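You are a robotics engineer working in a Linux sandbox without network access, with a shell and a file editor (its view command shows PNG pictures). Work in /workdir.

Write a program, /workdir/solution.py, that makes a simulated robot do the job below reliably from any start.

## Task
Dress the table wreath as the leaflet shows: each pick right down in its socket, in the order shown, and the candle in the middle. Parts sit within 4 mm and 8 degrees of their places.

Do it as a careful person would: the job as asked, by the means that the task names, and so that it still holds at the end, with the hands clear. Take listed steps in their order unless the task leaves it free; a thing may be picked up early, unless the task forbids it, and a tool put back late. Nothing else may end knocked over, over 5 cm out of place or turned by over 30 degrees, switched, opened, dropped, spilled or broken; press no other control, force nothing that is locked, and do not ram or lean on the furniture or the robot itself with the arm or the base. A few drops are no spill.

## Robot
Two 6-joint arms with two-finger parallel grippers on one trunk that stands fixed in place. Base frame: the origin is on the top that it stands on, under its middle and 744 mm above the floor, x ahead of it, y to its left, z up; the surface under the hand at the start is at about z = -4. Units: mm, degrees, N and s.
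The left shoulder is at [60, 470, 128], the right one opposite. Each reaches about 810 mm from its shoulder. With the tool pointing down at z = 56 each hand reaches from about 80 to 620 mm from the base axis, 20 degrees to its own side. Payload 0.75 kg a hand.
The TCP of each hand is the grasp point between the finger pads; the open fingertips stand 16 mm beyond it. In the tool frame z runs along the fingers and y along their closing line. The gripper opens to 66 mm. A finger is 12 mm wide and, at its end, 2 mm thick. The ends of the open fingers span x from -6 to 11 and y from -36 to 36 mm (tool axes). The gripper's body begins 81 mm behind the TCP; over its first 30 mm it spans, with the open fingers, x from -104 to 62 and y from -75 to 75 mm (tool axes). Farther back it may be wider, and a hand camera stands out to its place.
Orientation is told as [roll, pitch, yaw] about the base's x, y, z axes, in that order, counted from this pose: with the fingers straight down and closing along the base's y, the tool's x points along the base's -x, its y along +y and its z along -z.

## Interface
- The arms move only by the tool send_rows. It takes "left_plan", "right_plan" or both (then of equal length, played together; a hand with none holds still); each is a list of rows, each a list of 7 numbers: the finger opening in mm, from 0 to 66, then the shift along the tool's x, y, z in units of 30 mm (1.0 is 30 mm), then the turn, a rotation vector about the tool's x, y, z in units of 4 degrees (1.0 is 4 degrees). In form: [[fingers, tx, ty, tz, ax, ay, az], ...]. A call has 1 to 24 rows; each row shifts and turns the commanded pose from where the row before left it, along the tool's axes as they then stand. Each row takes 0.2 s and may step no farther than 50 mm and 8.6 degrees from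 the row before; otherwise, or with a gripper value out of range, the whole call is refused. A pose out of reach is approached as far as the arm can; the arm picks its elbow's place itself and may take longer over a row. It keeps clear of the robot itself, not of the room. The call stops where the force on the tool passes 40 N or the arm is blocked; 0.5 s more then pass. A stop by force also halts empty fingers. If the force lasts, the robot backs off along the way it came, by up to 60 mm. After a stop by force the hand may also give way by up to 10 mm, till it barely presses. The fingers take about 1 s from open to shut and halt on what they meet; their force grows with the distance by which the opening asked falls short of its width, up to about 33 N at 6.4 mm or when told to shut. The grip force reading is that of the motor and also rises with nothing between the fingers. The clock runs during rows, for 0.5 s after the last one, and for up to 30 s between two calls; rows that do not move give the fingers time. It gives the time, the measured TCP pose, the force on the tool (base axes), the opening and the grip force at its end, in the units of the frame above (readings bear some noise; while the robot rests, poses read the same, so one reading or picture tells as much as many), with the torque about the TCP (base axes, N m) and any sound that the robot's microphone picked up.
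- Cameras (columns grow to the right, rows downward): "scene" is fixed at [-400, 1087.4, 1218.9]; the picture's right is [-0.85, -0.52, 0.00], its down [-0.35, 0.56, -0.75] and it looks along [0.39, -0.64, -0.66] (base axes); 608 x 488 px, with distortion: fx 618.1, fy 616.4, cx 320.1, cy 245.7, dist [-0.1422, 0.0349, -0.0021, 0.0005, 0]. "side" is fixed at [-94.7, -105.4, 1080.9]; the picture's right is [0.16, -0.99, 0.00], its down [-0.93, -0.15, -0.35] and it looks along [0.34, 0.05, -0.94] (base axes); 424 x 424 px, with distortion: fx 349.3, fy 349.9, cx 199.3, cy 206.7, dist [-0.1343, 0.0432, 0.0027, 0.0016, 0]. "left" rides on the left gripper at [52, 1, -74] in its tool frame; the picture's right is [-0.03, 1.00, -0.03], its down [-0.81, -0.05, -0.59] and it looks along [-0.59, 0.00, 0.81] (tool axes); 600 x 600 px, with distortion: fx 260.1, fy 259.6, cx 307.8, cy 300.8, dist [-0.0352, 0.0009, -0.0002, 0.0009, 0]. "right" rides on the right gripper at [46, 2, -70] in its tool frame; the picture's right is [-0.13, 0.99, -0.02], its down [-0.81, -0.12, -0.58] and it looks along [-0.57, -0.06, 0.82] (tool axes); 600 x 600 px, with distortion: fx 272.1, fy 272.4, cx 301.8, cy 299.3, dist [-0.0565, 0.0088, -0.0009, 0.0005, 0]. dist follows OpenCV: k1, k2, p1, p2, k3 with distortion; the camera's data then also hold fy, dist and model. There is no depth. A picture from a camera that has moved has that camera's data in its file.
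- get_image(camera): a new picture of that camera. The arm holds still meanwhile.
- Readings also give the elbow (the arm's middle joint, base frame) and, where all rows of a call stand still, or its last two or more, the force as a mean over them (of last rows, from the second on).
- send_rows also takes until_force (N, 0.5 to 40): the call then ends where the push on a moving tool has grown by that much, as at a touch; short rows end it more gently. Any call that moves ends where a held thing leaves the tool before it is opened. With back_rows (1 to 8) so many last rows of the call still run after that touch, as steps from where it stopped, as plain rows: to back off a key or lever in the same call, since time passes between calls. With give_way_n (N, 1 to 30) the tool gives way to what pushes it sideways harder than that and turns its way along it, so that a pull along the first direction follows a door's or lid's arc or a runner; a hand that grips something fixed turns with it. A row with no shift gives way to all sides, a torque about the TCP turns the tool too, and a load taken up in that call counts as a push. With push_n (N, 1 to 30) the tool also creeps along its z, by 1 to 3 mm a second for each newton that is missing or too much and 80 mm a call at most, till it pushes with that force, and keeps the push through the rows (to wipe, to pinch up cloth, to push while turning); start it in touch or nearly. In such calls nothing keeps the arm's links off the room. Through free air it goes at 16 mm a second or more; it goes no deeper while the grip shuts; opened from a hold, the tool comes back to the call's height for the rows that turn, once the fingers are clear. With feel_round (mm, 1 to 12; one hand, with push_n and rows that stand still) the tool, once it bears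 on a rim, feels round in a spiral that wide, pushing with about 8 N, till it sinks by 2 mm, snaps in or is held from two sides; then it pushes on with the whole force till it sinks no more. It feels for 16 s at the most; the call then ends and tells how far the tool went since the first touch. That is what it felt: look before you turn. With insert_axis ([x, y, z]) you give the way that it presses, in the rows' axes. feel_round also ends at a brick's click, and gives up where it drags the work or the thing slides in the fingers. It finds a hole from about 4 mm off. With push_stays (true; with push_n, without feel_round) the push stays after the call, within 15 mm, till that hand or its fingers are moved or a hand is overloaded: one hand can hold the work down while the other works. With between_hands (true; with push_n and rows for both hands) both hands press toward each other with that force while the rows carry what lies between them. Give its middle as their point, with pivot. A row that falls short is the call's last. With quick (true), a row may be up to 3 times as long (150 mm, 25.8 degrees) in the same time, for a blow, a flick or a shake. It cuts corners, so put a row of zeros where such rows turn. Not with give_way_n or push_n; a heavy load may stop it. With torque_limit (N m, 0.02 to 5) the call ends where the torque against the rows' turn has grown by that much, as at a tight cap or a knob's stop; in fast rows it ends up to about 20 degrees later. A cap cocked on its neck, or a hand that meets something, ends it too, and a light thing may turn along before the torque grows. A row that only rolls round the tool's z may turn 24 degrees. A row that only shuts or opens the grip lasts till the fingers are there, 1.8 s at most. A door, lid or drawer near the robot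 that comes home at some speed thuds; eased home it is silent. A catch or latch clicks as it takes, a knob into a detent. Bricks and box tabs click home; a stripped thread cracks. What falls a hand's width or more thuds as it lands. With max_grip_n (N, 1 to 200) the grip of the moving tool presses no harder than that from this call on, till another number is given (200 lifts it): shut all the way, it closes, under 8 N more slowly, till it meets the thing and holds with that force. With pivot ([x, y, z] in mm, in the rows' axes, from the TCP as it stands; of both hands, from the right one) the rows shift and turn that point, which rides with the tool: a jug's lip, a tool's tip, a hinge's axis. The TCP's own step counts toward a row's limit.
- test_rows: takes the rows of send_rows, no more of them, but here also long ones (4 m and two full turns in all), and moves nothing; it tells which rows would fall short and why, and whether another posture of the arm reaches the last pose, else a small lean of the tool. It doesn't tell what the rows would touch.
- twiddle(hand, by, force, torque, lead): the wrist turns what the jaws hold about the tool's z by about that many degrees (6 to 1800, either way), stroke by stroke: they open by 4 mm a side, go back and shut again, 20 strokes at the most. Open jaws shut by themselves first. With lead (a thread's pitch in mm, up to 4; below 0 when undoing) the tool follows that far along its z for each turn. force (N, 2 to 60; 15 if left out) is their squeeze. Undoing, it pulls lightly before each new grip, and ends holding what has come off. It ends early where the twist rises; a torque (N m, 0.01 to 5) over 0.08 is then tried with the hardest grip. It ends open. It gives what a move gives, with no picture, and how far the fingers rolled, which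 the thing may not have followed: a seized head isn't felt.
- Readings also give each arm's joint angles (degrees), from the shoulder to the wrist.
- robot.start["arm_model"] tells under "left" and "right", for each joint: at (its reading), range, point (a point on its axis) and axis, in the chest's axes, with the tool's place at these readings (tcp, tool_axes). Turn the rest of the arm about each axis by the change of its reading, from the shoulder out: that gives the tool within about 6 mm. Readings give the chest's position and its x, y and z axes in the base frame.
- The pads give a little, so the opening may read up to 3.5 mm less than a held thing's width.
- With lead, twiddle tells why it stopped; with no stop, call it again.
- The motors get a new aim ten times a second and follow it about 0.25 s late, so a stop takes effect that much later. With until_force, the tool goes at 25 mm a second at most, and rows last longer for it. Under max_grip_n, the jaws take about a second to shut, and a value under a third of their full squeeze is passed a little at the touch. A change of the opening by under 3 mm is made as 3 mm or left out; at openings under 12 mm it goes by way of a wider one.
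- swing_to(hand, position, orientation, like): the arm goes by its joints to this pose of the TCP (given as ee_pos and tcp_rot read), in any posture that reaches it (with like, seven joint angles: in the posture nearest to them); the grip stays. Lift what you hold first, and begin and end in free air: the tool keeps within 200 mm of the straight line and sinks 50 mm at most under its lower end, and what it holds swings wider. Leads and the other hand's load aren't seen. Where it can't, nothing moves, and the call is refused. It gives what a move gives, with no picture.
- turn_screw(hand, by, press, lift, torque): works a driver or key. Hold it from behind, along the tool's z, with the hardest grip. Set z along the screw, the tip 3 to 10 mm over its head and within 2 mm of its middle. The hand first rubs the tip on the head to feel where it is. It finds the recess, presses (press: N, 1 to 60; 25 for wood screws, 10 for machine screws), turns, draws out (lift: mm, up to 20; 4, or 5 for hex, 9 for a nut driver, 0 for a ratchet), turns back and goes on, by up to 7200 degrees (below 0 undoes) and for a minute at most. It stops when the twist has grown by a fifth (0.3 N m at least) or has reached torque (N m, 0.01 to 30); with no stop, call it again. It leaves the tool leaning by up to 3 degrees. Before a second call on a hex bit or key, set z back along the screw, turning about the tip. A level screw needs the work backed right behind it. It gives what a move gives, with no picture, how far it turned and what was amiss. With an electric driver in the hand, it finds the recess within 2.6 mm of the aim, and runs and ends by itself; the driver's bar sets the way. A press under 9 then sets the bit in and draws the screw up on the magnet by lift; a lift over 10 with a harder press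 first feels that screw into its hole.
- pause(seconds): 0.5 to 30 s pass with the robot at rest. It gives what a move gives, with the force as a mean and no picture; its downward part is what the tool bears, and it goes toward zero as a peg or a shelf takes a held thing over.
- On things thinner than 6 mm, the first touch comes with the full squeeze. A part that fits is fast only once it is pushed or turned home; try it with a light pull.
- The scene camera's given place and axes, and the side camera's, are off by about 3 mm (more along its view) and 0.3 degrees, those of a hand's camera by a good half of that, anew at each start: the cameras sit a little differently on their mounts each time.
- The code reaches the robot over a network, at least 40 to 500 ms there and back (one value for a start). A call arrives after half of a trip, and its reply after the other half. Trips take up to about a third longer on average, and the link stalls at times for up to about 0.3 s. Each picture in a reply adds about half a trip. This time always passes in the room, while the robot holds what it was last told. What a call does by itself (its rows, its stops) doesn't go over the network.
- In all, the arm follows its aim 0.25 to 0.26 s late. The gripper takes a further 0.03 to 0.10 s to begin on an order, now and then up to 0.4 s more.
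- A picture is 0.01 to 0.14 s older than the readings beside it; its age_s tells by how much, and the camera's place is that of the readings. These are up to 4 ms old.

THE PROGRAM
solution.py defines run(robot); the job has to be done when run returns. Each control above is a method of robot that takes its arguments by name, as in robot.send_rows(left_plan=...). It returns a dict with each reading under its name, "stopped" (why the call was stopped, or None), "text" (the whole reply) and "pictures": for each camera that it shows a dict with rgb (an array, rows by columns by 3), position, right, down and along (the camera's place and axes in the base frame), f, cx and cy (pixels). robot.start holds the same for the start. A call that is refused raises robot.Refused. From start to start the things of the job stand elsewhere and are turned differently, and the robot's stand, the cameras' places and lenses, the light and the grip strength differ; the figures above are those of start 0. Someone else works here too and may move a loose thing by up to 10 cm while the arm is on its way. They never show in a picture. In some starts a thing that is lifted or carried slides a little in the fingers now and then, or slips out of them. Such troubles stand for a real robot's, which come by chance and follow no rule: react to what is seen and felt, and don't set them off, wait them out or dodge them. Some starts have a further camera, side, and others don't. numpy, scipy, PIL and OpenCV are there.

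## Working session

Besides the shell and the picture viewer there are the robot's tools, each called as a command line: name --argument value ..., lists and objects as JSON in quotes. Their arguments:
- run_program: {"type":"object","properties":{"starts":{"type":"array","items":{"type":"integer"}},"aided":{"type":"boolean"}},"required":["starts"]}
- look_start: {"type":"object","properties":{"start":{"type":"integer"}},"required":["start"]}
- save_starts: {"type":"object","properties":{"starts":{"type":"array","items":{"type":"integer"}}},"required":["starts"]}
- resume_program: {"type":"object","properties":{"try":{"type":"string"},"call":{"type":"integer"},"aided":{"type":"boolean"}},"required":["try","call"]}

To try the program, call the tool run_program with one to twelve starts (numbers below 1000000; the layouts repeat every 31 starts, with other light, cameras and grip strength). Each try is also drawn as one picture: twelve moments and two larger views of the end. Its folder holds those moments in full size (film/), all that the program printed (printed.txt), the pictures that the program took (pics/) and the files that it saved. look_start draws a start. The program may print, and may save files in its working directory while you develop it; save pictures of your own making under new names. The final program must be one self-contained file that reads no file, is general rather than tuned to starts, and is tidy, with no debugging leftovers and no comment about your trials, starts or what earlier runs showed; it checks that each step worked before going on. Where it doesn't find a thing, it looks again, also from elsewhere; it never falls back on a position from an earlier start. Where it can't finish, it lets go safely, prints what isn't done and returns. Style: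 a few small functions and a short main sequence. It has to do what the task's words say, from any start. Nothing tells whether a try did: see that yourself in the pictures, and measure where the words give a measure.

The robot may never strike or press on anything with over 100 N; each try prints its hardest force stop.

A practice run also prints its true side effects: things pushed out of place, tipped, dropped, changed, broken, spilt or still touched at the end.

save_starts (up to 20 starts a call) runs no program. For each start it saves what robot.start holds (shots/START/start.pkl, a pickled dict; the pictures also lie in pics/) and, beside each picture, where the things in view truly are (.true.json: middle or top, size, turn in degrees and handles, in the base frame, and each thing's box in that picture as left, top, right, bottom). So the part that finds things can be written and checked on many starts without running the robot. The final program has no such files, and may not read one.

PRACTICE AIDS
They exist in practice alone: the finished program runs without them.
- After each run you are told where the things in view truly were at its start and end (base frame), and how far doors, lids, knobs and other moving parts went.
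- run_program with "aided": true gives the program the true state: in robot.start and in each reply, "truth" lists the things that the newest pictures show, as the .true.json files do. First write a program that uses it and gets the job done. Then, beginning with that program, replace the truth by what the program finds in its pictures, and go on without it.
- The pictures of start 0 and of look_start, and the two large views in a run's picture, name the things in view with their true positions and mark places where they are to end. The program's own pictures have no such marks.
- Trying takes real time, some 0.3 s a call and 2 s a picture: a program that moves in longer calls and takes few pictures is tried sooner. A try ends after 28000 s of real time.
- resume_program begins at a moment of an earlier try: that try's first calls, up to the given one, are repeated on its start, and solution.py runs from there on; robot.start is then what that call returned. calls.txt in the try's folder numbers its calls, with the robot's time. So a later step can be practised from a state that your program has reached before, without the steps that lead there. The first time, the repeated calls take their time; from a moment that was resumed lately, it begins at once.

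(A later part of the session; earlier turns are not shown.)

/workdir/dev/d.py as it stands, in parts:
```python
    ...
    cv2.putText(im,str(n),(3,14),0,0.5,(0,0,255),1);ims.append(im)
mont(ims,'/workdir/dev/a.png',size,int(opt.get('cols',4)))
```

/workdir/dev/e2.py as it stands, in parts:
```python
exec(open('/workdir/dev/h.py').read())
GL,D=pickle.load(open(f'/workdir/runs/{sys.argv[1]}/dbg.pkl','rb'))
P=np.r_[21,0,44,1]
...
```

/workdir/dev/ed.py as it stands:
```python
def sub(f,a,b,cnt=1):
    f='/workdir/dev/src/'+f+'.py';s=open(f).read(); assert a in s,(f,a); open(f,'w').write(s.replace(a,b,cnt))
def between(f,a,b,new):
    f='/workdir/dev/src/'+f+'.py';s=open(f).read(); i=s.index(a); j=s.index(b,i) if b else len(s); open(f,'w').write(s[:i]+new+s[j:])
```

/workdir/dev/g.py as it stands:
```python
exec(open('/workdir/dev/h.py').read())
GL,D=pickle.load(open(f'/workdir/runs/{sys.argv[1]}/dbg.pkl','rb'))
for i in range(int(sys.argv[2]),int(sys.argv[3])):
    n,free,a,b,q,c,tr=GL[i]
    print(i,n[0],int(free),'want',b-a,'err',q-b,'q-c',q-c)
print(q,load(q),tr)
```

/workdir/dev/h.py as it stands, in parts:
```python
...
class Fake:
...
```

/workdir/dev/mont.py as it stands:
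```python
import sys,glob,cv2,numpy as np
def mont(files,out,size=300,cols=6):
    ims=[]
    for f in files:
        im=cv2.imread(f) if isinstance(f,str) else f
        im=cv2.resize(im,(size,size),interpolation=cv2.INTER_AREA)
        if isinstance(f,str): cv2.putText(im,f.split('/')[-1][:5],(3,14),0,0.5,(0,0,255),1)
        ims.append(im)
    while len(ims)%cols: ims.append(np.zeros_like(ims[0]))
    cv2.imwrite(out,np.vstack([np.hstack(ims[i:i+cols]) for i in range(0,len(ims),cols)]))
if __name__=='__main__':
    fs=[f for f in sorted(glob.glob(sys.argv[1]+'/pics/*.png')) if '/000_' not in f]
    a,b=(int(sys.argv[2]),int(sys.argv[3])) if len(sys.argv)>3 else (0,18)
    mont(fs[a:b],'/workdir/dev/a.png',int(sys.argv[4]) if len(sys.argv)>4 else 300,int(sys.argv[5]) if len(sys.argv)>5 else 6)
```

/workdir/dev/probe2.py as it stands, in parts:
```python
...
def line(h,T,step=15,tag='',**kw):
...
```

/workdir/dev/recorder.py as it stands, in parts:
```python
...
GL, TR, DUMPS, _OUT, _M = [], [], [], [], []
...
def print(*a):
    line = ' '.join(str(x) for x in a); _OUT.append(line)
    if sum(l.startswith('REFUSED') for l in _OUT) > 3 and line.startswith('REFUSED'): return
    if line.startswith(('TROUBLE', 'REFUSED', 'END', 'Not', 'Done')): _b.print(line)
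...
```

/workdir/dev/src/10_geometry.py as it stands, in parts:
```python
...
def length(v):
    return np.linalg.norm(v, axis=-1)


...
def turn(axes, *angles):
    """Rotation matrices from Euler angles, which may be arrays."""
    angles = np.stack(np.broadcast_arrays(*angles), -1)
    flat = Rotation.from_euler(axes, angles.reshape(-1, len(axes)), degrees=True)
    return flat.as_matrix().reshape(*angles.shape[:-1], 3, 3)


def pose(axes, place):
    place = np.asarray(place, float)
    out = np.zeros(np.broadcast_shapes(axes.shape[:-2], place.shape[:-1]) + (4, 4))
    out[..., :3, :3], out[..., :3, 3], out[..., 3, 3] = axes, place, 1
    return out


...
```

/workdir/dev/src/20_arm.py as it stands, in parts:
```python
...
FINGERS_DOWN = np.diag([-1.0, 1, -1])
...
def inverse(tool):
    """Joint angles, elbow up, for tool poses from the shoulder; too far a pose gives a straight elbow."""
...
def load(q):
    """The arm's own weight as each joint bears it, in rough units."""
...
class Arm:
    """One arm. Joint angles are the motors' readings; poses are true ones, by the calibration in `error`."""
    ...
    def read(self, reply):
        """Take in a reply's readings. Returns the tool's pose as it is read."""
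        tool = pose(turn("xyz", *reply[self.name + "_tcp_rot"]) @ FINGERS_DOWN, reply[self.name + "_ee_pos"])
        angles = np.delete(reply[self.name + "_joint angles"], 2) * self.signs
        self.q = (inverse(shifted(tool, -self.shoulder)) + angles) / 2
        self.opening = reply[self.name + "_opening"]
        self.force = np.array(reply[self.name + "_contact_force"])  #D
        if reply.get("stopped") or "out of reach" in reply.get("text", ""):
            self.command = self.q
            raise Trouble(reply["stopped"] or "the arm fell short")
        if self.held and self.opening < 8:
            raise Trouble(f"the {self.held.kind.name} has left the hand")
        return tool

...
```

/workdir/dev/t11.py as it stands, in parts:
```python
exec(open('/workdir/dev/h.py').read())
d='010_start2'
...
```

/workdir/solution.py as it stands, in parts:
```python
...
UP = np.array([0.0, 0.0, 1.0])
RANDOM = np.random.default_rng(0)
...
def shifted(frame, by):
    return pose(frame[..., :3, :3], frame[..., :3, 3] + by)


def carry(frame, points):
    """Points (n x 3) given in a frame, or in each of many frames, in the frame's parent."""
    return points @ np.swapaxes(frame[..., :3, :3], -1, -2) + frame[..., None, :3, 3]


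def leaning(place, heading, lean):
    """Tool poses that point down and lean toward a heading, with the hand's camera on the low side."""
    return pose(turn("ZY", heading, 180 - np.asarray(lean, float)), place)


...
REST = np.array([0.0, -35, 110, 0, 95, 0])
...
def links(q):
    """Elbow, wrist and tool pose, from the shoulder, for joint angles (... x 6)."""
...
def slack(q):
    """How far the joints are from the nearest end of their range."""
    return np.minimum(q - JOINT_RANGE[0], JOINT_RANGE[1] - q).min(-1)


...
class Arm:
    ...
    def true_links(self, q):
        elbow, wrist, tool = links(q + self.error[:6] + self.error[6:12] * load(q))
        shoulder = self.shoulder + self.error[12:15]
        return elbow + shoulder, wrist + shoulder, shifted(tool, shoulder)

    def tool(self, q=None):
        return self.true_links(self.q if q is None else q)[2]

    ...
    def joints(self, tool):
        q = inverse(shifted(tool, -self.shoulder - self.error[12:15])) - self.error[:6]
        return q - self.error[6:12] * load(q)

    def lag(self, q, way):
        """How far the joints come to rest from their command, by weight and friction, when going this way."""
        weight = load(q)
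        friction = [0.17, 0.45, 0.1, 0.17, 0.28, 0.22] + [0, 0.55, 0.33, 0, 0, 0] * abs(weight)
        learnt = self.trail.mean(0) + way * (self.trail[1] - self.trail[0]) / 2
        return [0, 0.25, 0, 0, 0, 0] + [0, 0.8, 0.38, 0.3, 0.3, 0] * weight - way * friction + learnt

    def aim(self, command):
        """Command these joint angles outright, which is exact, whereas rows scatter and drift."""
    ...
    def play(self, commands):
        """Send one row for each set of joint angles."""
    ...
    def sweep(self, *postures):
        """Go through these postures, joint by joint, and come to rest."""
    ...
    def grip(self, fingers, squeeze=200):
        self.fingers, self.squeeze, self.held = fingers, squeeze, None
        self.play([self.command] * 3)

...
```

```bash
cd /workdir; for s in 5 1 20 7; do tail -1 runs/014_start$s/out.txt; grep -c MOVE runs/014_start$s/out.txt; grep -c RETRY runs/014_start$s/out.txt; done; sed -n 17,60p runs/014_start5/out.txt | cut -c1-150; cat > dev/why.py <<'EOF'
exec(open('/workdir/dev/h.py').read())
L=pickle.load(open(f'/workdir/runs/{sys.argv[1]}/log.pkl','rb'))
for a in sys.argv[2:]:
  for k in range(int(a)-4,int(a)):
    n,kw,o=L[k]
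    side=kw.get('hand') or kw.get('camera') or list(kw)[0][:-5]
    print(k,n,np.round(kw['like'],1) if 'like' in kw else '',o if isinstance(o,str) else (o.get(side+'_joint angles'),o['stopped'],o['text'][:o['text'].index('t: ')][:300]))
EOF
python3 dev/why.py 014_start5 632;python3 dev/why.py 014_start20 265 517;python3 dev/why.py 014_start7 319 574
```

```text
wall 1284 cpu 179
14
4
wall 1537 cpu 184
17
9
wall 990 cpu 149
8
3
wall 1142 cpu 166
9
3
  costs [[3.0, 3.2, 3.0], [2.5, 2.3, 2.3], [2.4, 2.3, 2.3]]
MOVE pumpkin left -> 8 lean 33 call 155
    close [ 0.2 -0.5 -0.2] [-0.1 -0.9  0.4] 0.75 truth [ 1.8  0.9 -0.9] tilt 65 mine 64
      step [-0.  -1.   0.3]
      step [-0.2  0.  -0.2]
      step [ 0.1  0.1 -0.4]
      step [ 0.  -0.3  0.1]
      step [-0.1  0.2 -0.4]
    at [-1.1 -0.3  1.3] 0.78
    gripped 41.27793821922962
      held [-0.8  0.1  0.1] [23.9 -0.6 39.8] moved [ 0.1 -0.4  0. ] 0.78 truth [2.1 1.9 0.4] tilt 27 mine 26 pic49
      step [ 0.1  1.  -1.4]
      step [ 0.  -0.3  0.4]
      follow [0 1 8 9] [ 0.5 -0.3  0. ] 0.34 [2.  2.  0.1 0.7]
      held [-0.8  0.1  0.1] [24.  -0.6 39.7] moved [ 0.2 -0.  -0.1] 0.5 truth [2.2 2.1 0.7] tilt 2 mine 0 pic50
      step [-0.1 -0.2 -0.2]
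      step [ 0.4  0.1 -0.2]
      step [-0.1  1.5 -1. ]
      step [ 0.4  0.3 -0.9]
      lower 0.0 [0.6 0.5 0.8] [ 1.1 -2.1  2.4]
      lower 3.7 [ 0.4  0.2 -0.7] [-2.4  3.6  6.4]
      RETRY pic51
      held [-1.4  0.2  1.2] [23.7 -0.6 40.6] moved [-0.1 -0.   0.8] 0.71 truth [3.7 1.6 1.6] tilt 16 mine 16 pic52
      step [ 0.6  0.2 -0.2]
      step [ 0.1 -0.3  0.4]
      follow [0 1 8] [-0.1  0.1  0. ] -0.34 [0.7 0.2 0. ]
      held [-1.2  0.1  1. ] [23.6 -0.5 40.6] moved [-0.2  0.2 -0. ] 0.52 truth [2.4 2.4 1.5] tilt 1 mine 1 pic53
      step [-0.3  0.3  0.3]
      step [ 0.5  0.1 -0.6]
      step [-0.7 -0.2 -0.9]
      step [ 0.6 -0.4 -0.5]
      step [-0.4  0.9 -2.4]
      step [-1.   0.9 -1.4]
      step [ 1.3 -0.6  1.1]
      step [ 0.2 -0.6  2. ]
      step [-0.9  1.3 -1. ]
      step [-0.4 -1.   1.5]
      step [-0.1 -0.  -0.8]
      step [0.4 0.4 0.1]
      lower 0.0 [-0.   0.1 -0.9] [ 1.9 -0.4  2.1]
      lower 3.7 [-0.5 -1.5 -2.2] [ 0.1 -2.1  4.2]
      lower 7.5 [-1.4 -2.5 -4.7] [-1.  -2.5  5. ]
      RETRY pic54
      held [-1.3  0.2  0.9] [23.3 -0.5 40.7] moved [-0.5  0.1  0.1] 0.72 truth [3.2 2.3 0.2] tilt 6 mine 5 pic55
628 send_rows  ([-5.9, -21.5, 0.0, 139.3, 16.6, 73.8, -144.6], None, '')
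629 swing_to [  -6.   -21.3    0.   139.4   16.9   73.7 -145. ] ([-5.9, -21.4, 0.0, 139.4, 16.6, 73.7, -144.7], None, '')
315 swing_to [105.3 -10.5   0.  142.5 -20.2  74.8 145.1] ([105.4, -10.7, 0.0, 142.2, -19.8, 75.0, 145.0], None, '')
316 swing_to [103.6  -9.5   0.  145.1 -21.6  70.9 145.6] ([103.8, -9.8, 0.0, 144.9, -21.3, 71.0, 145.3], None, '')
317 swing_to [102.3  -8.4   0.  146.8 -22.6  68.1 146.2] it found no way there; nothing moved
318 send_rows  ([103.3, -9.5, 0.0, 145.6, -21.7, 70.0, 145.4], None, '')
570 swing_to [105.2 -10.9   0.  142.8 -20.3  74.6 145.5] ([105.4, -11.1, 0.0, 142.6, -20.0, 74.7, 145.3], None, '')
571 swing_to [103.5  -9.7   0.  145.2 -21.6  70.8 145.8] ([103.7, -10.0, 0.0, 144.9, -21.2, 71.0, 145.5], None, '')
572 swing_to [102.2  -8.6   0.  146.9 -22.7  67.9 146.2] it found no way there; nothing moved
573 send_rows  ([103.1, -9.5, 0.0, 145.7, -21.6, 69.8, 145.5], None, '')Traceback (most recent call last):
  File "/workdir/dev/why.py", line 7, in <module>
    print(k,n,np.round(kw['like'],1) if 'like' in kw else '',o if isinstance(o,str) else (o.get(side+'_joint angles'),o['stopped'],o['text'][:o['text'].index('t: ')][:300]))
                                                                                                                                              ~~~~~~~~~~~~~~~^^^^^^^
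ValueError: substring not found
Traceback (most recent call last):
  File "/workdir/dev/why.py", line 7, in <module>
    print(k,n,np.round(kw['like'],1) if 'like' in kw else '',o if isinstance(o,str) else (o.get(side+'_joint angles'),o['stopped'],o['text'][:o['text'].index('t: ')][:300]))
                                                                                                                                              ~~~~~~~~~~~~~~~^^^^^^^
ValueError: substring not found
```

```bash
cd /workdir; cat > dev/why.py <<'EOF'
exec(open('/workdir/dev/h.py').read())
import re
L=pickle.load(open(f'/workdir/runs/{sys.argv[1]}/log.pkl','rb'))
for a in sys.argv[2:]:
  for k in range(int(a)-3,int(a)):
    n,kw,o=L[k]
    side=kw.get('hand') or kw.get('camera') or list(kw)[0][:-5]
    print(k,n,side,np.round(kw['like'],1) if 'like' in kw else '',o if isinstance(o,str) else (o.get(side+'_joint angles'),o.get(side+'_ee_pos'),o['stopped'],[l for l in o['text'].split('\n') if not re.match(r'(t:|left|right|chest|taken)',l)]))
EOF
python3 dev/why.py 014_start5 632;python3 dev/why.py 014_start20 265;python3 dev/why.py 014_start7 319; python3 dev/g.py 014_start5 6 34
```

```text
629 swing_to right [  -6.   -21.3    0.   139.4   16.9   73.7 -145. ] ([-5.9, -21.4, 0.0, 139.4, 16.6, 73.7, -144.7], [239.2, -433.3, 100.1], None, [])
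630 get_image right  (None, None, None, [])
631 send_rows right  ([35.4, -24.4, 0.0, 143.6, -7.6, 73.4, -89.3], [196.4, -403.8, 86.2], None, [])
262 swing_to left [  41.6  -20.1    0.   141.7   19.1   84.6 -144.1] ([41.5, -20.2, 0.0, 141.5, 18.8, 85.0, -143.9], [111.5, 338.5, 104.2], None, [])
263 swing_to left [  43.6  -19.4    0.   145.1   20.2   80.3 -144.1] it found no way there; nothing moved
264 send_rows left  ([42.0, -20.0, 0.0, 142.7, 19.2, 83.5, -143.9], [108.1, 338.8, 98.5], None, [])
316 swing_to left [103.6  -9.5   0.  145.1 -21.6  70.9 145.6] ([103.8, -9.8, 0.0, 144.9, -21.3, 71.0, 145.3], [93.1, 316.8, 51.2], None, [])
317 swing_to left [102.3  -8.4   0.  146.8 -22.6  68.1 146.2] it found no way there; nothing moved
318 send_rows left  ([103.3, -9.5, 0.0, 145.6, -21.7, 70.0, 145.4], [95.5, 319.1, 47.4], None, [])
6 l 1 want [-0.04  0.62  0.5  -0.4  -1.07  0.88] err [0.05 0.15 0.01 0.15 0.1  0.03] q-c [ 0.22  0.25 -0.1   0.41  0.3  -0.19]
7 l 1 want [-0.05  0.32  0.55 -0.4  -0.94  0.61] err [-0.04  0.22 -0.43  0.18  0.45 -0.15] q-c [ 0.17  0.44 -0.53  0.56  0.73 -0.34]
8 l 1 want [ 0.06  0.19  0.66 -0.34 -0.96  0.56] err [ 0.04 -0.13  0.32 -0.27 -0.34  0.44] q-c [-0.2   0.27 -0.12  0.25  0.3   0.13]
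9 l 1 want [-0.04  0.42 -0.01  0.11 -0.14 -0.06] err [ 0.11  0.01  0.08 -0.15 -0.06  0.23] q-c [ 0.29  0.3  -0.05 -0.17  0.31  0.3 ]
10 l 1 want [-0.11  0.29  0.22 -0.01 -0.43  0.15] err [-0.06  0.11 -0.11  0.51  0.24 -0.38] q-c [ 0.2   0.41 -0.29  0.33  0.56  0.07]
11 l 1 want [ 0.06  0.19  0.4  -0.67 -0.73  0.76] err [-0.06 -0.06  0.2   0.14 -0.37 -0.09] q-c [-0.27  0.33 -0.07  0.45  0.15 -0.05]
12 l 0 want [ 0.06  0.36  0.08 -0.31 -0.11  0.48] err [ 0.02 -0.37  0.34  0.07 -0.43 -0.2 ] q-c [-0.24 -0.03  0.23  0.49 -0.21 -0.24]
13 l 0 want [-0.02  0.71 -0.05 -0.25 -0.08  0.61] err [ 0.11 -0.39  0.01 -0.07  0.13 -0.42] q-c [-0.14 -0.05  0.19  0.35  0.35 -0.46]
14 l 1 want [ 0.05  0.44  0.93 -0.58 -1.17  0.79] err [ 0.05 -0.03  0.07  0.02 -0.15  0.09] q-c [-0.16  0.15 -0.01  0.37  0.1  -0.04]
15 l 1 want [-0.05  0.5   0.49 -0.29 -0.69  0.58] err [ 0.06  0.07 -0.14 -0.12  0.15 -0.17] q-c [ 0.25  0.23 -0.16  0.24  0.28 -0.23]
16 l 1 want [-0.09  0.21  0.62 -0.09 -0.78  0.64] err [ 0.01  0.   -0.07  0.04  0.21  0.01] q-c [ 0.25  0.22 -0.21  0.3   0.45 -0.19]
17 l 1 want [-0.01  0.29  0.38 -0.21 -0.69  0.38] err [-0.02  0.23 -0.29  0.24  0.23 -0.02] q-c [ 0.22  0.45 -0.48  0.54  0.64 -0.21]
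18 l 1 want [ 0.02  0.07  0.59 -0.41 -0.71  0.41] err [-0.11  0.11  0.01  0.02 -0.02  0.22] q-c [ 0.13  0.51 -0.41  0.51  0.58  0.01]
19 l 1 want [ 0.11  0.19  0.28 -0.2  -0.46  0.18] err [ 0.07 -0.    0.16 -0.24 -0.32  0.1 ] q-c [-0.1   0.49 -0.25  0.27  0.26  0.07]
20 l 1 want [-0.07 -0.89 -1.06  0.75  1.76 -1.28] err [-0.04  0.19  0.16  0.15 -0.12 -0.09] q-c [ 0.2   2.21  0.94  0.04 -0.41  0.08]
21 l 1 want [ 0.04  0.1   0.15 -0.32 -0.36  0.48] err [-0.04 -0.14  0.49 -0.06 -0.38  0.06] q-c [-0.16  0.35  0.21  0.26 -0.05  0.1 ]
22 l 1 want [ 0.04  0.44 -0.19 -0.11 -0.1   0.34] err [ 0.04  0.02 -0.28  0.11  0.06 -0.23] q-c [-0.11  0.4   0.62  0.38  0.09 -0.13]
23 l 1 want [-0.04  0.29  0.57 -0.29 -0.54  0.62] err [ 0.05 -0.21 -0.02 -0.18  0.03 -0.  ] q-c [ 0.26  0.18  0.09  0.18  0.1  -0.09]
24 l 1 want [-0.05 -0.68 -0.88  0.7   1.41 -1.18] err [-0.03  0.12 -0.03  0.26  0.33 -0.02] q-c [ 0.22  2.29  0.65  0.27 -0.06  0.08]
25 l 1 want [ 0.03  0.17  0.34 -0.43 -0.81  0.41] err [-0.11 -0.18 -0.02 -0.07 -0.04  0.32] q-c [0.14 0.05 0.08 0.15 0.06 0.23]
26 l 1 want [ 0.11  0.47  0.32 -0.1  -0.44  0.07] err [-0.1   0.11 -0.07  0.19 -0.01 -0.1 ] q-c [-0.22  0.19  0.01  0.35  0.05  0.2 ]
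27 l 1 want [ 0.1   0.19  0.37 -0.37 -0.46  0.5 ] err [ 0.11  0.22 -0.35  0.08  0.47 -0.26] q-c [-0.09  0.39 -0.33  0.4   0.53 -0.1 ]
28 l 0 want [-0.11  0.09  0.63 -0.26 -0.94  0.66] err [-0.14 -0.03  0.15  0.19 -0.35 -0.33] q-c [ 0.09  0.31 -0.11  0.57  0.08 -0.37]
29 l 0 want [ 0.14  0.37  0.14 -0.38 -0.15  0.75] err [-0.13 -0.24  0.11 -0.24 -0.25  0.04] q-c [-0.24  0.11 -0.15  0.14  0.18 -0.  ]
30 l 0 want [ 0.13  0.59  0.18  0.04 -0.25  0.39] err [-0.14 -0.32  0.1  -0.6  -0.15  0.2 ] q-c [-0.25  0.03 -0.16 -0.42  0.28  0.15]
31 l 1 want [ 0.13  0.48  0.87 -0.25 -1.07  0.81] err [-0.13 -0.06  0.13  0.05 -0.32 -0.09] q-c [-0.27  0.13 -0.02  0.36  0.04 -0.23]
32 l 1 want [ 0.13  0.53  0.43 -0.35 -0.53  0.77] err [ 0.08  0.15 -0.06 -0.04  0.11  0.12] q-c [-0.16  0.29 -0.1   0.31  0.22 -0.09]
33 l 1 want [-0.58  0.67  0.55 -0.39 -1.44  0.34] err [-0.1  -0.08 -0.03  0.26  0.06 -0.26] q-c [ 0.1   0.18 -0.12  0.58  0.25 -0.38]
[-48.97  14.29 102.5  -33.83  59.61  96.87] [ 0.    0.94  0.92  0.29 -0.01  0.  ] [[ 0.03  0.13 -0.05  0.06 -0.08 -0.07]
 [-0.01  0.23 -0.04  0.15  0.08  0.11]]
```

```bash
cd /workdir; cat > dev/j3.py <<'EOF'
exec(open('/workdir/dev/h.py').read())
rows=[]
for d in sorted(glob.glob('/workdir/runs/014*')):
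    L=pickle.load(open(d+'/log.pkl','rb'));rob=Fake(L[0][2]);arms={n:Arm(rob,n) for n in('left','right')}
    for k,(n,kw,o) in enumerate(L):
        if n=='swing_to' and not isinstance(o,str):
            a=arms[kw['hand']];a.read(o);rows.append((k,a.shoulder,np.array(kw['position']),np.array(kw['orientation']),a.q,a.opening,o[a.name+'_ee_pos'],o[a.name+'_tcp_rot']))
K,S,P,O,Q,OP,RP,RO=(np.array(x) for x in zip(*rows))
dq=np.diff(Q,axis=0)
for rp in (0,0.1,0.5,1):
  for ro in (0,0.1,0.5,1):
    r=lambda x,s:np.round(x/s)*s if s else x
    C=inverse(pose(turn('xyz',*r(O,ro).T)@FINGERS_DOWN,r(P,rp)-S));e=np.diff(Q-C,axis=0)[1:];dc=np.diff(C,axis=0)
    ok=(np.diff(K)[1:]==1)&(np.diff(K)[:-1]==1);m=ok[:,None]&(dq[1:]*dq[:-1]>0)&(abs(dq[1:])>0.2)&(abs(dq[:-1])>0.2)
    print(rp,ro,[np.array([1.48*np.median(abs(e[m[:,j]&h,j])) for j in range(6)]) for h in (OP[2:]>55,OP[2:]<55)])
EOF
python3 dev/j3.py; python3 - <<'EOF'
import pickle
L=pickle.load(open('/workdir/runs/014_start5/log.pkl','rb'));print(L[631][2]['text'][-900:])
L=pickle.load(open('/workdir/runs/014_start7/log.pkl','rb'));print(L[318][2]['text'][-500:])
print([j['range'] for j in L[0][2]['arm_model']['left']] if isinstance(L[0][2]['arm_model']['left'],list) else L[0][2]['arm_model']['left']['range'])
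EOF
```

```text
0 0 [array([0.09, 0.1 , 0.14, 0.15, 0.17, 0.19]), array([ nan, 0.11, 0.16, 0.17, 0.17, 0.2 ])]
0 0.1 [array([0.09, 0.1 , 0.15, 0.14, 0.18, 0.21]), array([ nan, 0.11, 0.18, 0.19, 0.19, 0.19])]
0 0.5 [array([0.14, 0.18, 0.21, 0.25, 0.33, 0.26]), array([ nan, 0.13, 0.24, 0.2 , 0.34, 0.28])]
0 1 [array([0.12, 0.2 , 0.23, 0.29, 0.33, 0.26]), array([ nan, 0.16, 0.25, 0.2 , 0.32, 0.36])]
0.1 0 [array([0.09, 0.1 , 0.15, 0.14, 0.18, 0.19]), array([ nan, 0.11, 0.16, 0.17, 0.17, 0.2 ])]
0.1 0.1 [array([0.09, 0.11, 0.16, 0.14, 0.18, 0.22]), array([ nan, 0.12, 0.18, 0.19, 0.19, 0.19])]
0.1 0.5 [array([0.14, 0.18, 0.23, 0.25, 0.34, 0.27]), array([ nan, 0.14, 0.24, 0.2 , 0.34, 0.27])]
0.1 1 [array([0.13, 0.2 , 0.23, 0.29, 0.34, 0.26]), array([ nan, 0.16, 0.25, 0.2 , 0.31, 0.36])]
0.5 0 [array([0.1 , 0.13, 0.16, 0.13, 0.19, 0.21]), array([ nan, 0.11, 0.17, 0.17, 0.18, 0.2 ])]
0.5 0.1 [array([0.1 , 0.12, 0.16, 0.12, 0.18, 0.21]), array([ nan, 0.11, 0.17, 0.2 , 0.19, 0.22])]
0.5 0.5 [array([0.13, 0.19, 0.23, 0.25, 0.34, 0.3 ]), array([ nan, 0.15, 0.26, 0.22, 0.33, 0.28])]
0.5 1 [array([0.12, 0.19, 0.3 , 0.31, 0.3 , 0.31]), array([ nan, 0.17, 0.28, 0.23, 0.32, 0.37])]
1 0 [array([0.1 , 0.16, 0.18, 0.15, 0.2 , 0.18]), array([ nan, 0.15, 0.18, 0.15, 0.18, 0.2 ])]
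1 0.1 [array([0.11, 0.16, 0.18, 0.16, 0.22, 0.2 ]), array([ nan, 0.14, 0.19, 0.19, 0.19, 0.21])]
1 0.5 [array([0.15, 0.23, 0.28, 0.27, 0.37, 0.3 ]), array([ nan, 0.17, 0.23, 0.21, 0.31, 0.27])]
1 1 [array([0.16, 0.26, 0.33, 0.31, 0.36, 0.3 ]), array([ nan, 0.2 , 0.3 , 0.18, 0.36, 0.41])]
t: 839.9
left_ee_pos: [261.5, 470.9, 291.3]
left_tcp_rot: [0.3, -10.8, 0.3]
left_contact_force: [4.8, -1.3, 3.6]
left_torque: [0.01, -0.2, 0.02]
left_opening: 61.6
left_finger_force: 0.0
left_joint angles: [0.1, -35.4, 0.0, 109.8, -0.4, 94.7, 0.4]
left_elbow: [-65.3, 470.0, 407.1]
right_ee_pos: [196.4, -403.8, 86.2]
right_tcp_rot: [12.7, 6.7, 128.4]
right_contact_force: [-1.5, -0.2, 2.4]
right_torque: [-0.06, 0.08, -0.03]
right_opening: 62.3
right_finger_force: 0.1
right_joint angles: [35.4, -24.4, 0.0, 143.6, -7.6, 73.4, -89.3]
right_elbow: [2.9, -510.0, 426.0]
right hand out of reach, approached as far as the arm can: row 10 (row 10: the arm would meet the robot's body; short by 7.0 mm and 6.0 degrees)
right joints allow a turn about the tool's z of: [0.0, -80.0]
chest position: [0.0, 0.0, 128.0]
chest axes: [[1.0, 0.0, 0.0], [0.0, 1.0, 0.0], [0.0, 0.0, 1.0]]
meet the robot's body; short by 6.0 mm and 0.0 degrees)
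right_ee_pos: [259.2, -469.6, 290.2]
right_tcp_rot: [-0.1, -10.5, -0.2]
right_contact_force: [4.8, 0.3, 2.4]
right_torque: [-0.07, -0.21, -0.05]
right_opening: 62.1
right_finger_force: 0.0
right_joint angles: [0.3, -35.6, 0.0, 110.1, -0.1, 95.0, 0.4]
right_elbow: [-66.0, -470.9, 407.1]
left joints allow a turn about the tool's z of: [20.0, 0.0]
chest position: [0.0, 0.0, 128.0]
chest axes: [[1.0, 0.0, 0.0], [0.0, 1.0, 0.0], [0.0, 0.0, 1.0]]
[[-175.0, 175.0], [-104.0, 70.0], [0.0, 0.0], [2.0, 178.0], [-175.0, 175.0], [-105.0, 126.0], [-175.0, 175.0]]
numpy/_core/fromnumeric.py:3860: RuntimeWarning: Mean of empty slice.
  return _methods._mean(a, axis=axis, dtype=dtype,
numpy/_core/_methods.py:144: RuntimeWarning: invalid value encountered in scalar divide
  ret = ret.dtype.type(ret / rcount)
```

```bash
cd /workdir; cat > dev/exp1.py <<'EOF'

def run(robot):
    arms = [Arm(robot, name) for name in ("left", "right")]
    for arm in arms:
        arm.sweep(REST)
    arm = arms[0]
    q0 = arm.joints(shifted(arm.tool(np.array([-48.97, 14.29, 102.5, -33.83, 59.61, 96.87])), 150 * UP))
    arm.sweep(q0); c0 = arm.command
    d = np.array([0.11, -0.13, 0.17, -0.19, -0.15, 0.21])
    def rec(tag): GL.append((tag, arm.command, arm.q, arm.force))
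    def back(): arm.aim(c0 - 22 * d); arm.aim(c0)
    back()
    for i in range(40): arm.aim(arm.command + d); rec('small')
    back()
    for i in range(25): arm.aim(arm.command + 3 * d); rec('big')
    back()
    for i in range(30): arm.aim(arm.command + d * RANDOM.uniform(1, 4, 6)); rec('random')
    for i in range(12): arm.aim(c0 - d * RANDOM.uniform(22, 30, 6)); arm.aim(c0 + RANDOM.normal(size=6) * 0.01); rec('same')
    back()
    for i in range(30): arm.play([arm.command + 2 * d]); rec('rows')
    back()
    for i in range(30): arm.aim(arm.command + 2 * d * [0, 1, 1, 1, 1, 1] + [(-1) ** i * 0.5, 0, 0, 0, 0, 0]); rec('waist')
EOF
cat dev/src/[12345]*.py dev/exp1.py dev/recorder.py > solution.py
cat > dev/e1.py <<'EOF'
exec(open('/workdir/dev/h.py').read())
GL,D=pickle.load(open(f'/workdir/runs/{sys.argv[1]}/dbg.pkl','rb'))
im=np.full((840,1000,3),255,np.uint8);n=len(GL);sx=990/n
def err(c,q):
    A,B=links(c)[2],links(q)[2];return np.r_[q-c,(B-A)[:3,3]/5,Rotation.from_matrix(B[:3,:3]@A[:3,:3].T).as_rotvec(degrees=True)]
E=np.array([err(c,q) for _,c,q,_ in GL])
for j in range(12):
    y0=40+68*j;m=np.median(E[:,j]);cv2.line(im,(0,y0),(1250,y0),(200,200,200))
    cv2.polylines(im,[np.int32(np.c_[np.arange(n)*sx,y0-(E[:,j]-m)*60])],False,[(200,0,0),(0,0,200),(0,130,0)][j%3]);cv2.putText(im,'%d %.1f'%(j,m),(2,y0-15),0,0.4,(0,0,0))
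for i in range(n):
    if i==0 or GL[i][0]!=GL[i-1][0]: cv2.line(im,(int(i*sx),0),(int(i*sx),900),(150,150,150));cv2.putText(im,GL[i][0],(int(i*sx),12),0,0.4,(0,0,0))
cv2.imwrite('/workdir/dev/a.png',im)
for tag in dict.fromkeys(g[0] for g in GL): print(tag,np.diff(E[[g[0]==tag for g in GL]],axis=0).std(0)/1.414)
EOF
```

```text
(no output)
```

run_program --starts '[5]' --aided true

```text
start 5: the program ran to its end; ended at 175 s after 195 calls; force stops 0; side effects: none; picture: runs/015_start5/film.png
truly, at the start (base frame, mm): straw wreath middle [342.0, 2.0, 16.0], turned -111.0 degrees; pumpkin pick middle [162.0, 316.0, 24.0], turned -165.0 degrees; pine cone pick middle [226.0, -439.0, 6.0], turned -171.0 degrees; gourd pick middle [453.0, 249.0, 30.0], turned 155.0 degrees; heather pick middle [437.0, -235.0, 44.0], turned 26.0 degrees; pumpkin pick middle [354.0, -315.0, 29.0], turned 115.0 degrees; pine cone pick middle [376.0, 257.0, 37.0], turned 25.0 degrees; gourd pick middle [122.0, -83.0, 26.0], turned -100.0 degrees; heather pick middle [529.0, 238.0, 44.0], turned -176.0 degrees; pumpkin pick middle [540.0, 323.0, 29.0], turned -152.0 degrees; pine cone pick middle [431.0, -320.0, 37.0], turned 171.0 degrees; gourd pick middle [462.0, 331.0, 30.0], turned 174.0 degrees; heather pick middle [360.0, -229.0, 44.0], turned -2.0 degrees; pillar candle middle [139.0, -320.0, 32.0], turned 120.0 degrees; pick holder middle [356.0, -273.0, 4.0], turned -94.0 degrees; leaflet middle [655.0, -33.0, 132.0], turned -99.0 degrees
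truly, at the end (base frame, mm): straw wreath middle [342.0, 2.0, 16.0], turned -111.0 degrees; pumpkin pick middle [162.0, 316.0, 24.0], turned -165.0 degrees; pine cone pick middle [226.0, -439.0, 6.0], turned -171.0 degrees; gourd pick middle [453.0, 249.0, 30.0], turned 155.0 degrees; heather pick middle [437.0, -235.0, 44.0], turned 26.0 degrees; pumpkin pick middle [354.0, -315.0, 29.0], turned 115.0 degrees; pine cone pick middle [376.0, 257.0, 37.0], turned 25.0 degrees; gourd pick middle [122.0, -83.0, 26.0], turned -100.0 degrees; heather pick middle [529.0, 238.0, 44.0], turned -176.0 degrees; pumpkin pick middle [540.0, 323.0, 29.0], turned -152.0 degrees; pine cone pick middle [431.0, -320.0, 37.0], turned 171.0 degrees; gourd pick middle [462.0, 331.0, 30.0], turned 174.0 degrees; heather pick middle [360.0, -229.0, 44.0], turned -2.0 degrees; pillar candle middle [139.0, -320.0, 32.0], turned 120.0 degrees; pick holder middle [356.0, -273.0, 4.0], turned -94.0 degrees; pick holder middle [457.0, 290.0, 4.0], turned -96.0 degrees
```

```bash
cd /workdir; python3 dev/e1.py 015_start5
```

```text
small [0.08 0.08 0.1  0.17 0.11 0.15 0.05 0.04 0.07 0.15 0.11 0.13]
big [0.07 0.12 0.16 0.13 0.2  0.14 0.05 0.04 0.04 0.12 0.15 0.12]
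random [0.05 0.11 0.14 0.12 0.18 0.13 0.06 0.05 0.1  0.14 0.13 0.1 ]
same [0.04 0.12 0.19 0.09 0.18 0.11 0.06 0.04 0.07 0.1  0.08 0.13]
rows [0.07 0.1  0.14 0.17 0.14 0.17 0.05 0.05 0.09 0.15 0.14 0.12]
waist [0.27 0.1  0.14 0.12 0.15 0.15 0.38 0.2  0.06 0.11 0.11 0.37]
```

View /workdir/dev/a.png

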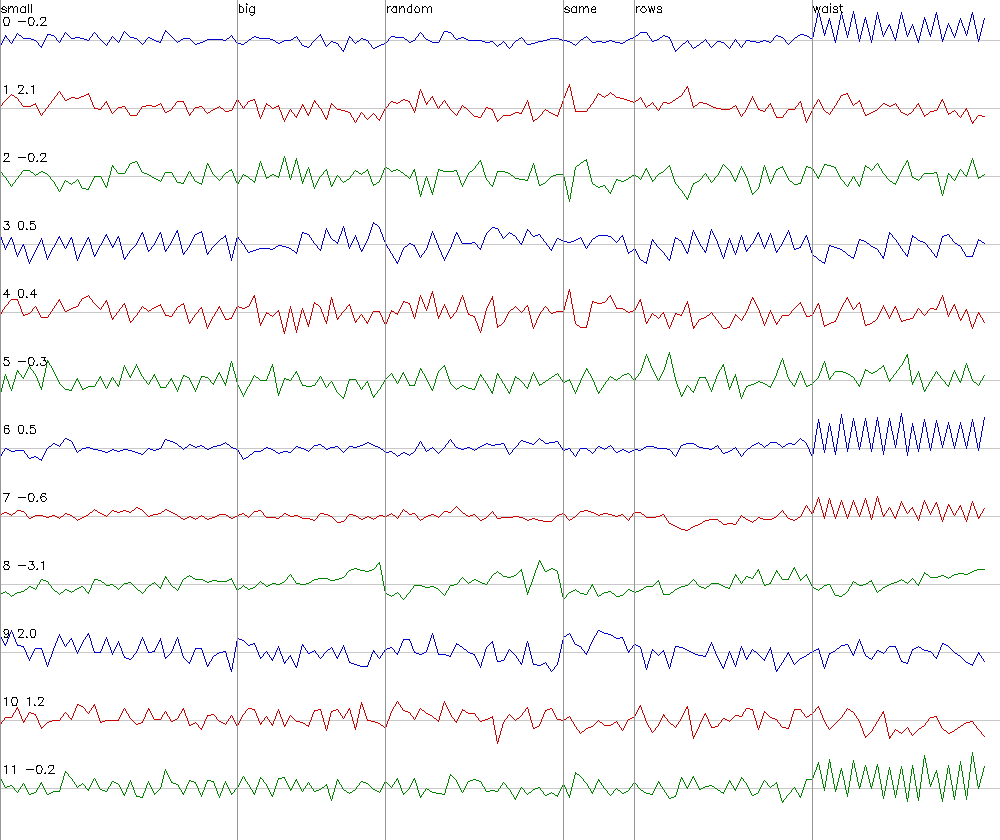

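```bash
cd /workdir; cat > dev/e3.py <<'EOF'
exec(open('/workdir/dev/h.py').read())
GL,D=pickle.load(open(f'/workdir/runs/015_start5/dbg.pkl','rb'))
for tag in('same','small'):
    G=[g for g in GL if g[0]==tag];C=np.array([g[1] for g in G]);Q=np.array([g[2] for g in G]);Q=Q-(Q-C).mean(0)
    rpy=lambda q:Rotation.from_matrix(links(q)[2][:,:3,:3]@FINGERS_DOWN).as_euler('xyz',degrees=True)
    print(np.c_[rpy(C),rpy(Q),rpy(Q)-rpy(C)][:16])
G=[g for g in GL if g[0] in('small','big','random')];C=np.array([g[1] for g in G]);Q=np.array([g[2] for g in G]);Q=Q-(Q-C).mean(0)
A=links(C)[2][:,:3,:3];B=links(Q)[2][:,:3,:3]
rv=lambda X:Rotation.from_matrix(X@A.transpose(0,2,1)).as_rotvec(degrees=True)
u,s,vt=np.linalg.svd(A.round(2));print([np.corrcoef(rv(B)[:,i],rv(u@vt)[:,i])[0,1] for i in range(3)])
e=rv(B);print([np.corrcoef(e[1:,i],e[:-1,i])[0,1] for i in range(3)],np.percentile(length(e),[5,25,50,75,95,100]))
EOF
python3 dev/e3.py
```

```text
[[   4.36  -30.09 -130.97    4.27  -30.1  -130.87   -0.1    -0.01    0.1 ]
 [   4.39  -30.1  -130.95    4.18  -30.09 -131.03   -0.21    0.     -0.08]
 [   4.38  -30.09 -130.98    4.46  -30.13 -130.78    0.09   -0.04    0.19]
 [   4.37  -30.09 -130.95    4.57  -30.07 -130.87    0.2     0.02    0.07]
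 [   4.38  -30.08 -130.97    4.62  -30.21 -131.04    0.24   -0.13   -0.06]
 [   4.37  -30.07 -130.96    4.41  -30.05 -131.08    0.04    0.02   -0.12]
 [   4.35  -30.09 -130.95    4.17  -30.01 -130.73   -0.18    0.08    0.22]
 [   4.41  -30.1  -130.99    4.34  -30.01 -130.98   -0.07    0.1     0.01]
 [   4.38  -30.08 -130.97    4.32  -29.99 -131.09   -0.06    0.09   -0.12]
 [   4.4   -30.09 -130.96    4.32  -30.11 -130.95   -0.07   -0.02    0.01]
 [   4.42  -30.09 -130.97    4.46  -30.   -131.11    0.05    0.09   -0.13]
 [   4.36  -30.1  -130.96    4.44  -30.3  -131.06    0.08   -0.2    -0.1 ]]
[[   4.57  -30.27 -131.06    4.46  -30.13 -130.89   -0.12    0.14    0.18]
 [   4.77  -30.46 -131.16    4.68  -30.5  -131.17   -0.09   -0.04   -0.01]
 [   4.97  -30.64 -131.26    4.68  -30.5  -131.12   -0.29    0.14    0.14]
 [   5.17  -30.83 -131.36    4.94  -30.97 -131.38   -0.22   -0.14   -0.02]
 [   5.37  -31.01 -131.46    5.37  -30.99 -131.44    0.01    0.02    0.02]
 [   5.57  -31.19 -131.57    5.61  -31.46 -131.74    0.04   -0.27   -0.18]
 [   5.77  -31.37 -131.67    5.69  -31.45 -131.75   -0.08   -0.08   -0.09]
 [   5.98  -31.55 -131.77    6.1   -31.47 -131.78    0.12    0.07   -0.02]
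 [   6.19  -31.72 -131.87    6.46  -31.93 -132.16    0.27   -0.2    -0.29]
 [   6.4   -31.9  -131.97    6.43  -31.92 -132.08    0.03   -0.02   -0.11]
 [   6.61  -32.08 -132.08    6.43  -31.92 -132.08   -0.18    0.16   -0.01]
 [   6.82  -32.25 -132.18    6.69  -32.32 -131.86   -0.13   -0.07    0.32]
 [   7.03  -32.42 -132.28    6.9   -32.31 -132.08   -0.13    0.11    0.2 ]
 [   7.25  -32.6  -132.39    7.1   -32.83 -132.33   -0.15   -0.23    0.05]
 [   7.46  -32.77 -132.49    7.21  -32.83 -132.32   -0.26   -0.06    0.18]
 [   7.68  -32.94 -132.6     7.39  -32.8  -132.51   -0.29    0.13    0.09]]
[np.float64(0.09243404113242185), np.float64(0.010907575849795115), np.float64(-0.08535139221695248)]
[np.float64(-0.10165857186347234), np.float64(0.37228498547972416), np.float64(-0.13190291370118873)] [0.09 0.15 0.22 0.28 0.34 0.53]
```

```bash
cd /workdir; cat > dev/e3.py <<'EOF'
exec(open('/workdir/dev/h.py').read())
GL,D=pickle.load(open(f'/workdir/runs/015_start5/dbg.pkl','rb'))
for tag in('small','big','rows'):
    G=[g for g in GL if g[0]==tag];C=np.array([g[1] for g in G]);Q=np.array([g[2] for g in G]);Q=Q-(Q-C).mean(0)
    A=links(C)[2][:,:3,:3];B=links(Q)[2][:,:3,:3]
    base=lambda X:Rotation.from_matrix(X[1:]@X[:-1].transpose(0,2,1)).as_rotvec(degrees=True)
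    tool=lambda X:Rotation.from_matrix(X[:-1].transpose(0,2,1)@X[1:]).as_rotvec(degrees=True)
    print(np.c_[base(A),base(B),tool(A),tool(B)][:14])
EOF
python3 dev/e3.py
```

```text
[[-0.25 -0.01 -0.   -0.4   0.09 -0.17 -0.15 -0.19  0.07 -0.08 -0.38  0.22]
 [-0.25 -0.01  0.   -0.    0.    0.05 -0.15 -0.19  0.07 -0.02  0.   -0.04]
 [-0.25 -0.01  0.   -0.5   0.14 -0.12 -0.15 -0.19  0.07 -0.13 -0.48  0.18]
 [-0.25 -0.01  0.   -0.26 -0.26  0.16 -0.15 -0.19  0.07 -0.4  -0.03  0.05]
 [-0.25 -0.01  0.   -0.49  0.16 -0.18 -0.15 -0.19  0.07 -0.08 -0.49  0.21]
 [-0.25 -0.01  0.   -0.04 -0.06  0.03 -0.15 -0.19  0.07 -0.08  0.01  0.01]
 [-0.25 -0.01  0.01 -0.25 -0.25  0.18 -0.15 -0.19  0.07 -0.39 -0.02  0.03]
 [-0.25 -0.01  0.01 -0.54  0.08 -0.18 -0.15 -0.19  0.07 -0.16 -0.49  0.26]
 [-0.25 -0.01  0.01  0.02  0.01  0.06 -0.15 -0.18  0.07 -0.01  0.02 -0.06]
 [-0.25 -0.02  0.01  0.    0.    0.   -0.16 -0.18  0.07  0.    0.    0.  ]
 [-0.25 -0.02  0.01 -0.45  0.11  0.36 -0.16 -0.18  0.07 -0.37 -0.38 -0.23]
 [-0.25 -0.02  0.01 -0.11 -0.14 -0.1  -0.16 -0.18  0.07 -0.1  -0.01  0.18]
 [-0.25 -0.02  0.01 -0.49  0.22 -0.15 -0.16 -0.18  0.07 -0.06 -0.54  0.15]
 [-0.25 -0.02  0.01 -0.06 -0.07  0.08 -0.16 -0.18  0.07 -0.12 -0.   -0.01]]
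[[-0.75 -0.03  0.01 -0.79  0.15  0.19 -0.45 -0.57  0.21 -0.45 -0.7  -0.02]
 [-0.75 -0.04  0.02 -0.83  0.05 -0.09 -0.46 -0.56  0.2  -0.38 -0.68  0.28]
 [-0.75 -0.05  0.02 -0.7  -0.1  -0.14 -0.47 -0.55  0.2  -0.38 -0.49  0.35]
 [-0.75 -0.05  0.03 -0.99 -0.3   0.32 -0.48 -0.54  0.2  -0.92 -0.55  0.14]
 [-0.75 -0.06  0.04 -0.64  0.04 -0.07 -0.49 -0.54  0.19 -0.3  -0.53  0.21]
 [-0.75 -0.07  0.05 -0.87 -0.24 -0.14 -0.5  -0.53  0.19 -0.56 -0.55  0.47]
 [-0.74 -0.08  0.06 -0.51  0.18  0.37 -0.51 -0.52  0.19 -0.39 -0.46 -0.26]
 [-0.74 -0.09  0.07 -1.01 -0.39  0.09 -0.51 -0.51  0.18 -0.85 -0.54  0.39]
 [-0.74 -0.1   0.08 -0.61  0.06 -0.13 -0.52 -0.51  0.18 -0.24 -0.53  0.23]
 [-0.74 -0.11  0.09 -0.93 -0.22  0.28 -0.53 -0.5   0.18 -0.82 -0.55  0.14]
 [-0.73 -0.12  0.1  -0.34 -0.13 -0.09 -0.54 -0.49  0.18 -0.21 -0.2   0.23]
 [-0.73 -0.12  0.1  -0.87 -0.21  0.26 -0.55 -0.48  0.17 -0.77 -0.51  0.13]
 [-0.73 -0.13  0.11 -0.67  0.13 -0.04 -0.56 -0.47  0.17 -0.29 -0.61  0.13]
 [-0.73 -0.14  0.12 -0.84 -0.15  0.16 -0.57 -0.46  0.17 -0.66 -0.54  0.17]]
[[-0.5  -0.02  0.   -0.55  0.16 -0.12 -0.3  -0.38  0.14 -0.15 -0.54  0.18]
 [-0.5  -0.02  0.01 -0.85 -0.32 -0.05 -0.3  -0.38  0.14 -0.66 -0.47  0.41]
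 [-0.5  -0.02  0.01 -0.17 -0.2  -0.01 -0.3  -0.37  0.14 -0.22 -0.01  0.14]
 [-0.5  -0.03  0.01 -0.6   0.09  0.24 -0.31 -0.37  0.14 -0.41 -0.5  -0.08]
 [-0.5  -0.03  0.02 -0.4   0.15 -0.1  -0.31 -0.37  0.13 -0.08 -0.42  0.13]
 [-0.5  -0.04  0.02 -0.79 -0.19 -0.13 -0.32 -0.36  0.13 -0.49 -0.51  0.41]
 [-0.5  -0.04  0.03 -0.13 -0.13  0.05 -0.32 -0.36  0.13 -0.18 -0.02  0.05]
 [-0.5  -0.04  0.03 -0.51  0.11  0.36 -0.33 -0.36  0.13 -0.42 -0.43 -0.22]
 [-0.5  -0.05  0.03 -0.54  0.14 -0.15 -0.33 -0.35  0.13 -0.14 -0.53  0.2 ]
 [-0.5  -0.05  0.04 -0.53 -0.59  0.25 -0.33 -0.35  0.13 -0.8  -0.03  0.23]
 [-0.5  -0.06  0.04 -0.52  0.15 -0.18 -0.34 -0.35  0.13 -0.11 -0.52  0.21]
 [-0.49 -0.06  0.05 -0.51  0.13  0.1  -0.34 -0.34  0.12 -0.27 -0.46 -0.01]
 [-0.49 -0.06  0.05 -0.26 -0.3   0.07 -0.35 -0.34  0.12 -0.36 -0.01  0.17]
 [-0.49 -0.07  0.05 -0.73 -0.07 -0.   -0.35 -0.34  0.12 -0.45 -0.53  0.23]]
```

```bash
cd /workdir; cat > dev/e3.py <<'EOF'
exec(open('/workdir/dev/h.py').read())
GL,D=pickle.load(open(f'/workdir/runs/015_start5/dbg.pkl','rb'))
G=[g for g in GL if g[0] in('small','big','random','waist')];C=np.array([g[1] for g in G]);Q=np.array([g[2] for g in G]);E=Q-C
W=np.array([g[0]=='waist' for g in G])&(np.r_[1,np.diff(C[:,0])]<0);X=np.c_[np.ones(len(C)),C,W];E-=X@np.linalg.lstsq(X,E,rcond=None)[0]
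A=links(C)[2][:,:3,:3];B=links(C+E)[2][:,:3,:3];e=Rotation.from_matrix(B@A.transpose(0,2,1)).as_rotvec(degrees=True);e/=e.std()
cands={f'm{i}{j}':np.degrees(A[:,i,j]) for i in range(3) for j in range(3)}
for nm,M in(('A',A),('AF',A@FINGERS_DOWN),('FA',FINGERS_DOWN@A)):
    R=Rotation.from_matrix(M)
    for i in range(4): cands[f'{nm}quat{i}']=np.degrees(R.as_quat(canonical=True)[:,i])
    for i in range(3):
        cands[f'{nm}rv{i}']=R.as_rotvec(degrees=True)[:,i]
        for s in('xyz','zyx','zyz','yxz'): cands[f'{nm}{s}{i}']=R.as_euler(s,degrees=True)[:,i]
for i in range(6): cands[f'q{i}']=C[:,i]
f=np.linspace(0.7,6,3000);res=[]
for k,x in cands.items():
    p=(abs(np.exp(2j*np.pi*f[:,None]*x)@e)**2).sum(1)/len(x);res.append((round(p.max(),1),k,round(1/f[p.argmax()],4)))
print(len(C),sorted(res)[::-1][:14])
EOF
python3 dev/e3.py | sed 's/np.float64//g'
```

```text
125 [((14.1), 'FAxyz0', (0.3376)), ((14.1), 'Axyz0', (0.3376)), ((14.1), 'AFxyz0', (0.3376)), ((13.8), 'm11', (0.1863)), ((13.6), 'FArv0', (0.2933)), ((13.6), 'AFrv0', (0.2933)), ((13.4), 'q2', (0.4248)), ((13.1), 'FAzyz1', (0.344)), ((13.1), 'FAxyz2', (0.3708)), ((13.1), 'Azyz1', (0.344)), ((13.1), 'Axyz2', (0.3708)), ((13.1), 'AFzyz1', (0.344)), ((13.1), 'AFxyz2', (0.3708)), ((11.8), 'q5', (0.3506))]
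```

```bash
cd /workdir; python3 - <<'EOF'
exec(open('dev/ed.py').read())
between('20_arm','    def step(self','    def grip(self','''    def brace(self, tool):
        """Take up the joints' friction for a move to this pose, and set the hand's bearing for it."""
        q = self.joints(pose(tool[:3, :3], self.tool()[:3, 3]))
        self.aim(q - self.lag(q, np.clip(4 * (self.joints(tool) - q), -1, 1)))

    def step(self, point, goal, free=True):
        """Bring a point that rides with the hand to a goal close by. Returns how far off it ends.

        The command is only shifted, since turns are carried out coarsely. A joint stays where it is until the
        command drags it along; in free air, the arm learns by how much each one lags."""
        tool, edges = links(self.command)[2], [self.lag(self.q, way) for way in (1, -1)]
        for _ in range(40):
            command = inverse(tool)
            q = np.clip(self.q, *(command + edges))
            tool = shifted(tool, 0.5 * (goal - carry(self.tool(q), point)[0]))
        before = self.q
        self.aim(command)
        GL.append((self.name, free, before, q, self.q, self.command, self.trail.copy()))  #D
        if free:
            way = np.sign(q + self.q - 2 * before)
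            self.trail += np.clip(self.q - q, -0.5, 0.5) * (0.6 + np.outer([-0.2, 0.2], way))
        print("      step", carry(self.tool(), point)[0] - goal, "" if free else self.force)  #D
        return carry(self.tool(), point)[0] - goal

''')
EOF
cat > dev/exp1.py <<'EOF'

def run(robot):
    arms = [Arm(robot, name) for name in ("left", "right")]
    for arm in arms:
        arm.sweep(REST)
    arm = arms[0]; foot = np.array([24., 0, 40])
    for i in range(320):
        if i < 220: q = RANDOM.uniform([-130, -60, 150, -80, 20, -166], [130, 30, 176, 80, 124, 166])
        elif i < 260: q = RANDOM.uniform([-30, -30, 60, -80, 122, -166], [30, 0, 110, 80, 125, 166])
        else: q = arm.joints(leaning((RANDOM.uniform(0, 40), RANDOM.uniform(-20, 40), RANDOM.uniform(30, 120)), RANDOM.uniform(0, 360), RANDOM.uniform(0, 45)))
        if abs(q[5]) > 170 or abs(q[3]) > 150: continue
        path = np.linspace(arm.command, q, 25)
        path = arm.command + (q - arm.command) * (np.linspace(0, 1, 25) ** 0.6)[:, None]
        tools = links(path)[2]; steps = np.linalg.inv(tools[:-1]) @ tools[1:]
        rows = np.column_stack([np.full(24, 62), steps[:, :3, 3] / 30, Rotation.from_matrix(steps[:, :3, :3]).as_rotvec(degrees=True) / 4])
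        try: DUMPS.append((path, robot.test_rows(left_plan=rows.tolist())['text']))
        except robot.Refused as e: DUMPS.append((path, 'REF ' + str(e)))
    for i in range(14):
        arm = arms[i // 7]
        if i == 7: arms[0].sweep(REST)
        while True:
            T = leaning((RANDOM.uniform(150, 450), RANDOM.uniform(-100, 100), 190), RANDOM.uniform(0, 360), 33)
            if slack(arm.joints(T)) > 10 and abs(arm.joints(T)[5]) < 100 and arm.true_links(arm.joints(T))[1][0] > 200: break
        arm.sweep(REST) if i % 7 else None
        arm.sweep(arm.joints(T)); goal = carry(T, foot)[0]
        print('posture', arm.q, carry(arm.tool(), foot)[0] - goal)
        arm.brace(shifted(T, -20 * UP)); print('      brace', carry(arm.tool(), foot)[0] - goal)
        for z in (8, 14): arm.step(foot, goal - z * UP)
        goal = goal + RANDOM.normal(size=3) * [1.5, 1.5, 0]
        for z in (19, 23, 26, 29): arm.step(foot, goal - z * UP)
        for z in (32, 35.5, 39): arm.step(foot, goal - z * UP, False)
EOF
cat dev/src/[12345]*.py dev/exp1.py dev/recorder.py > solution.py
```

```text
(no output)
```

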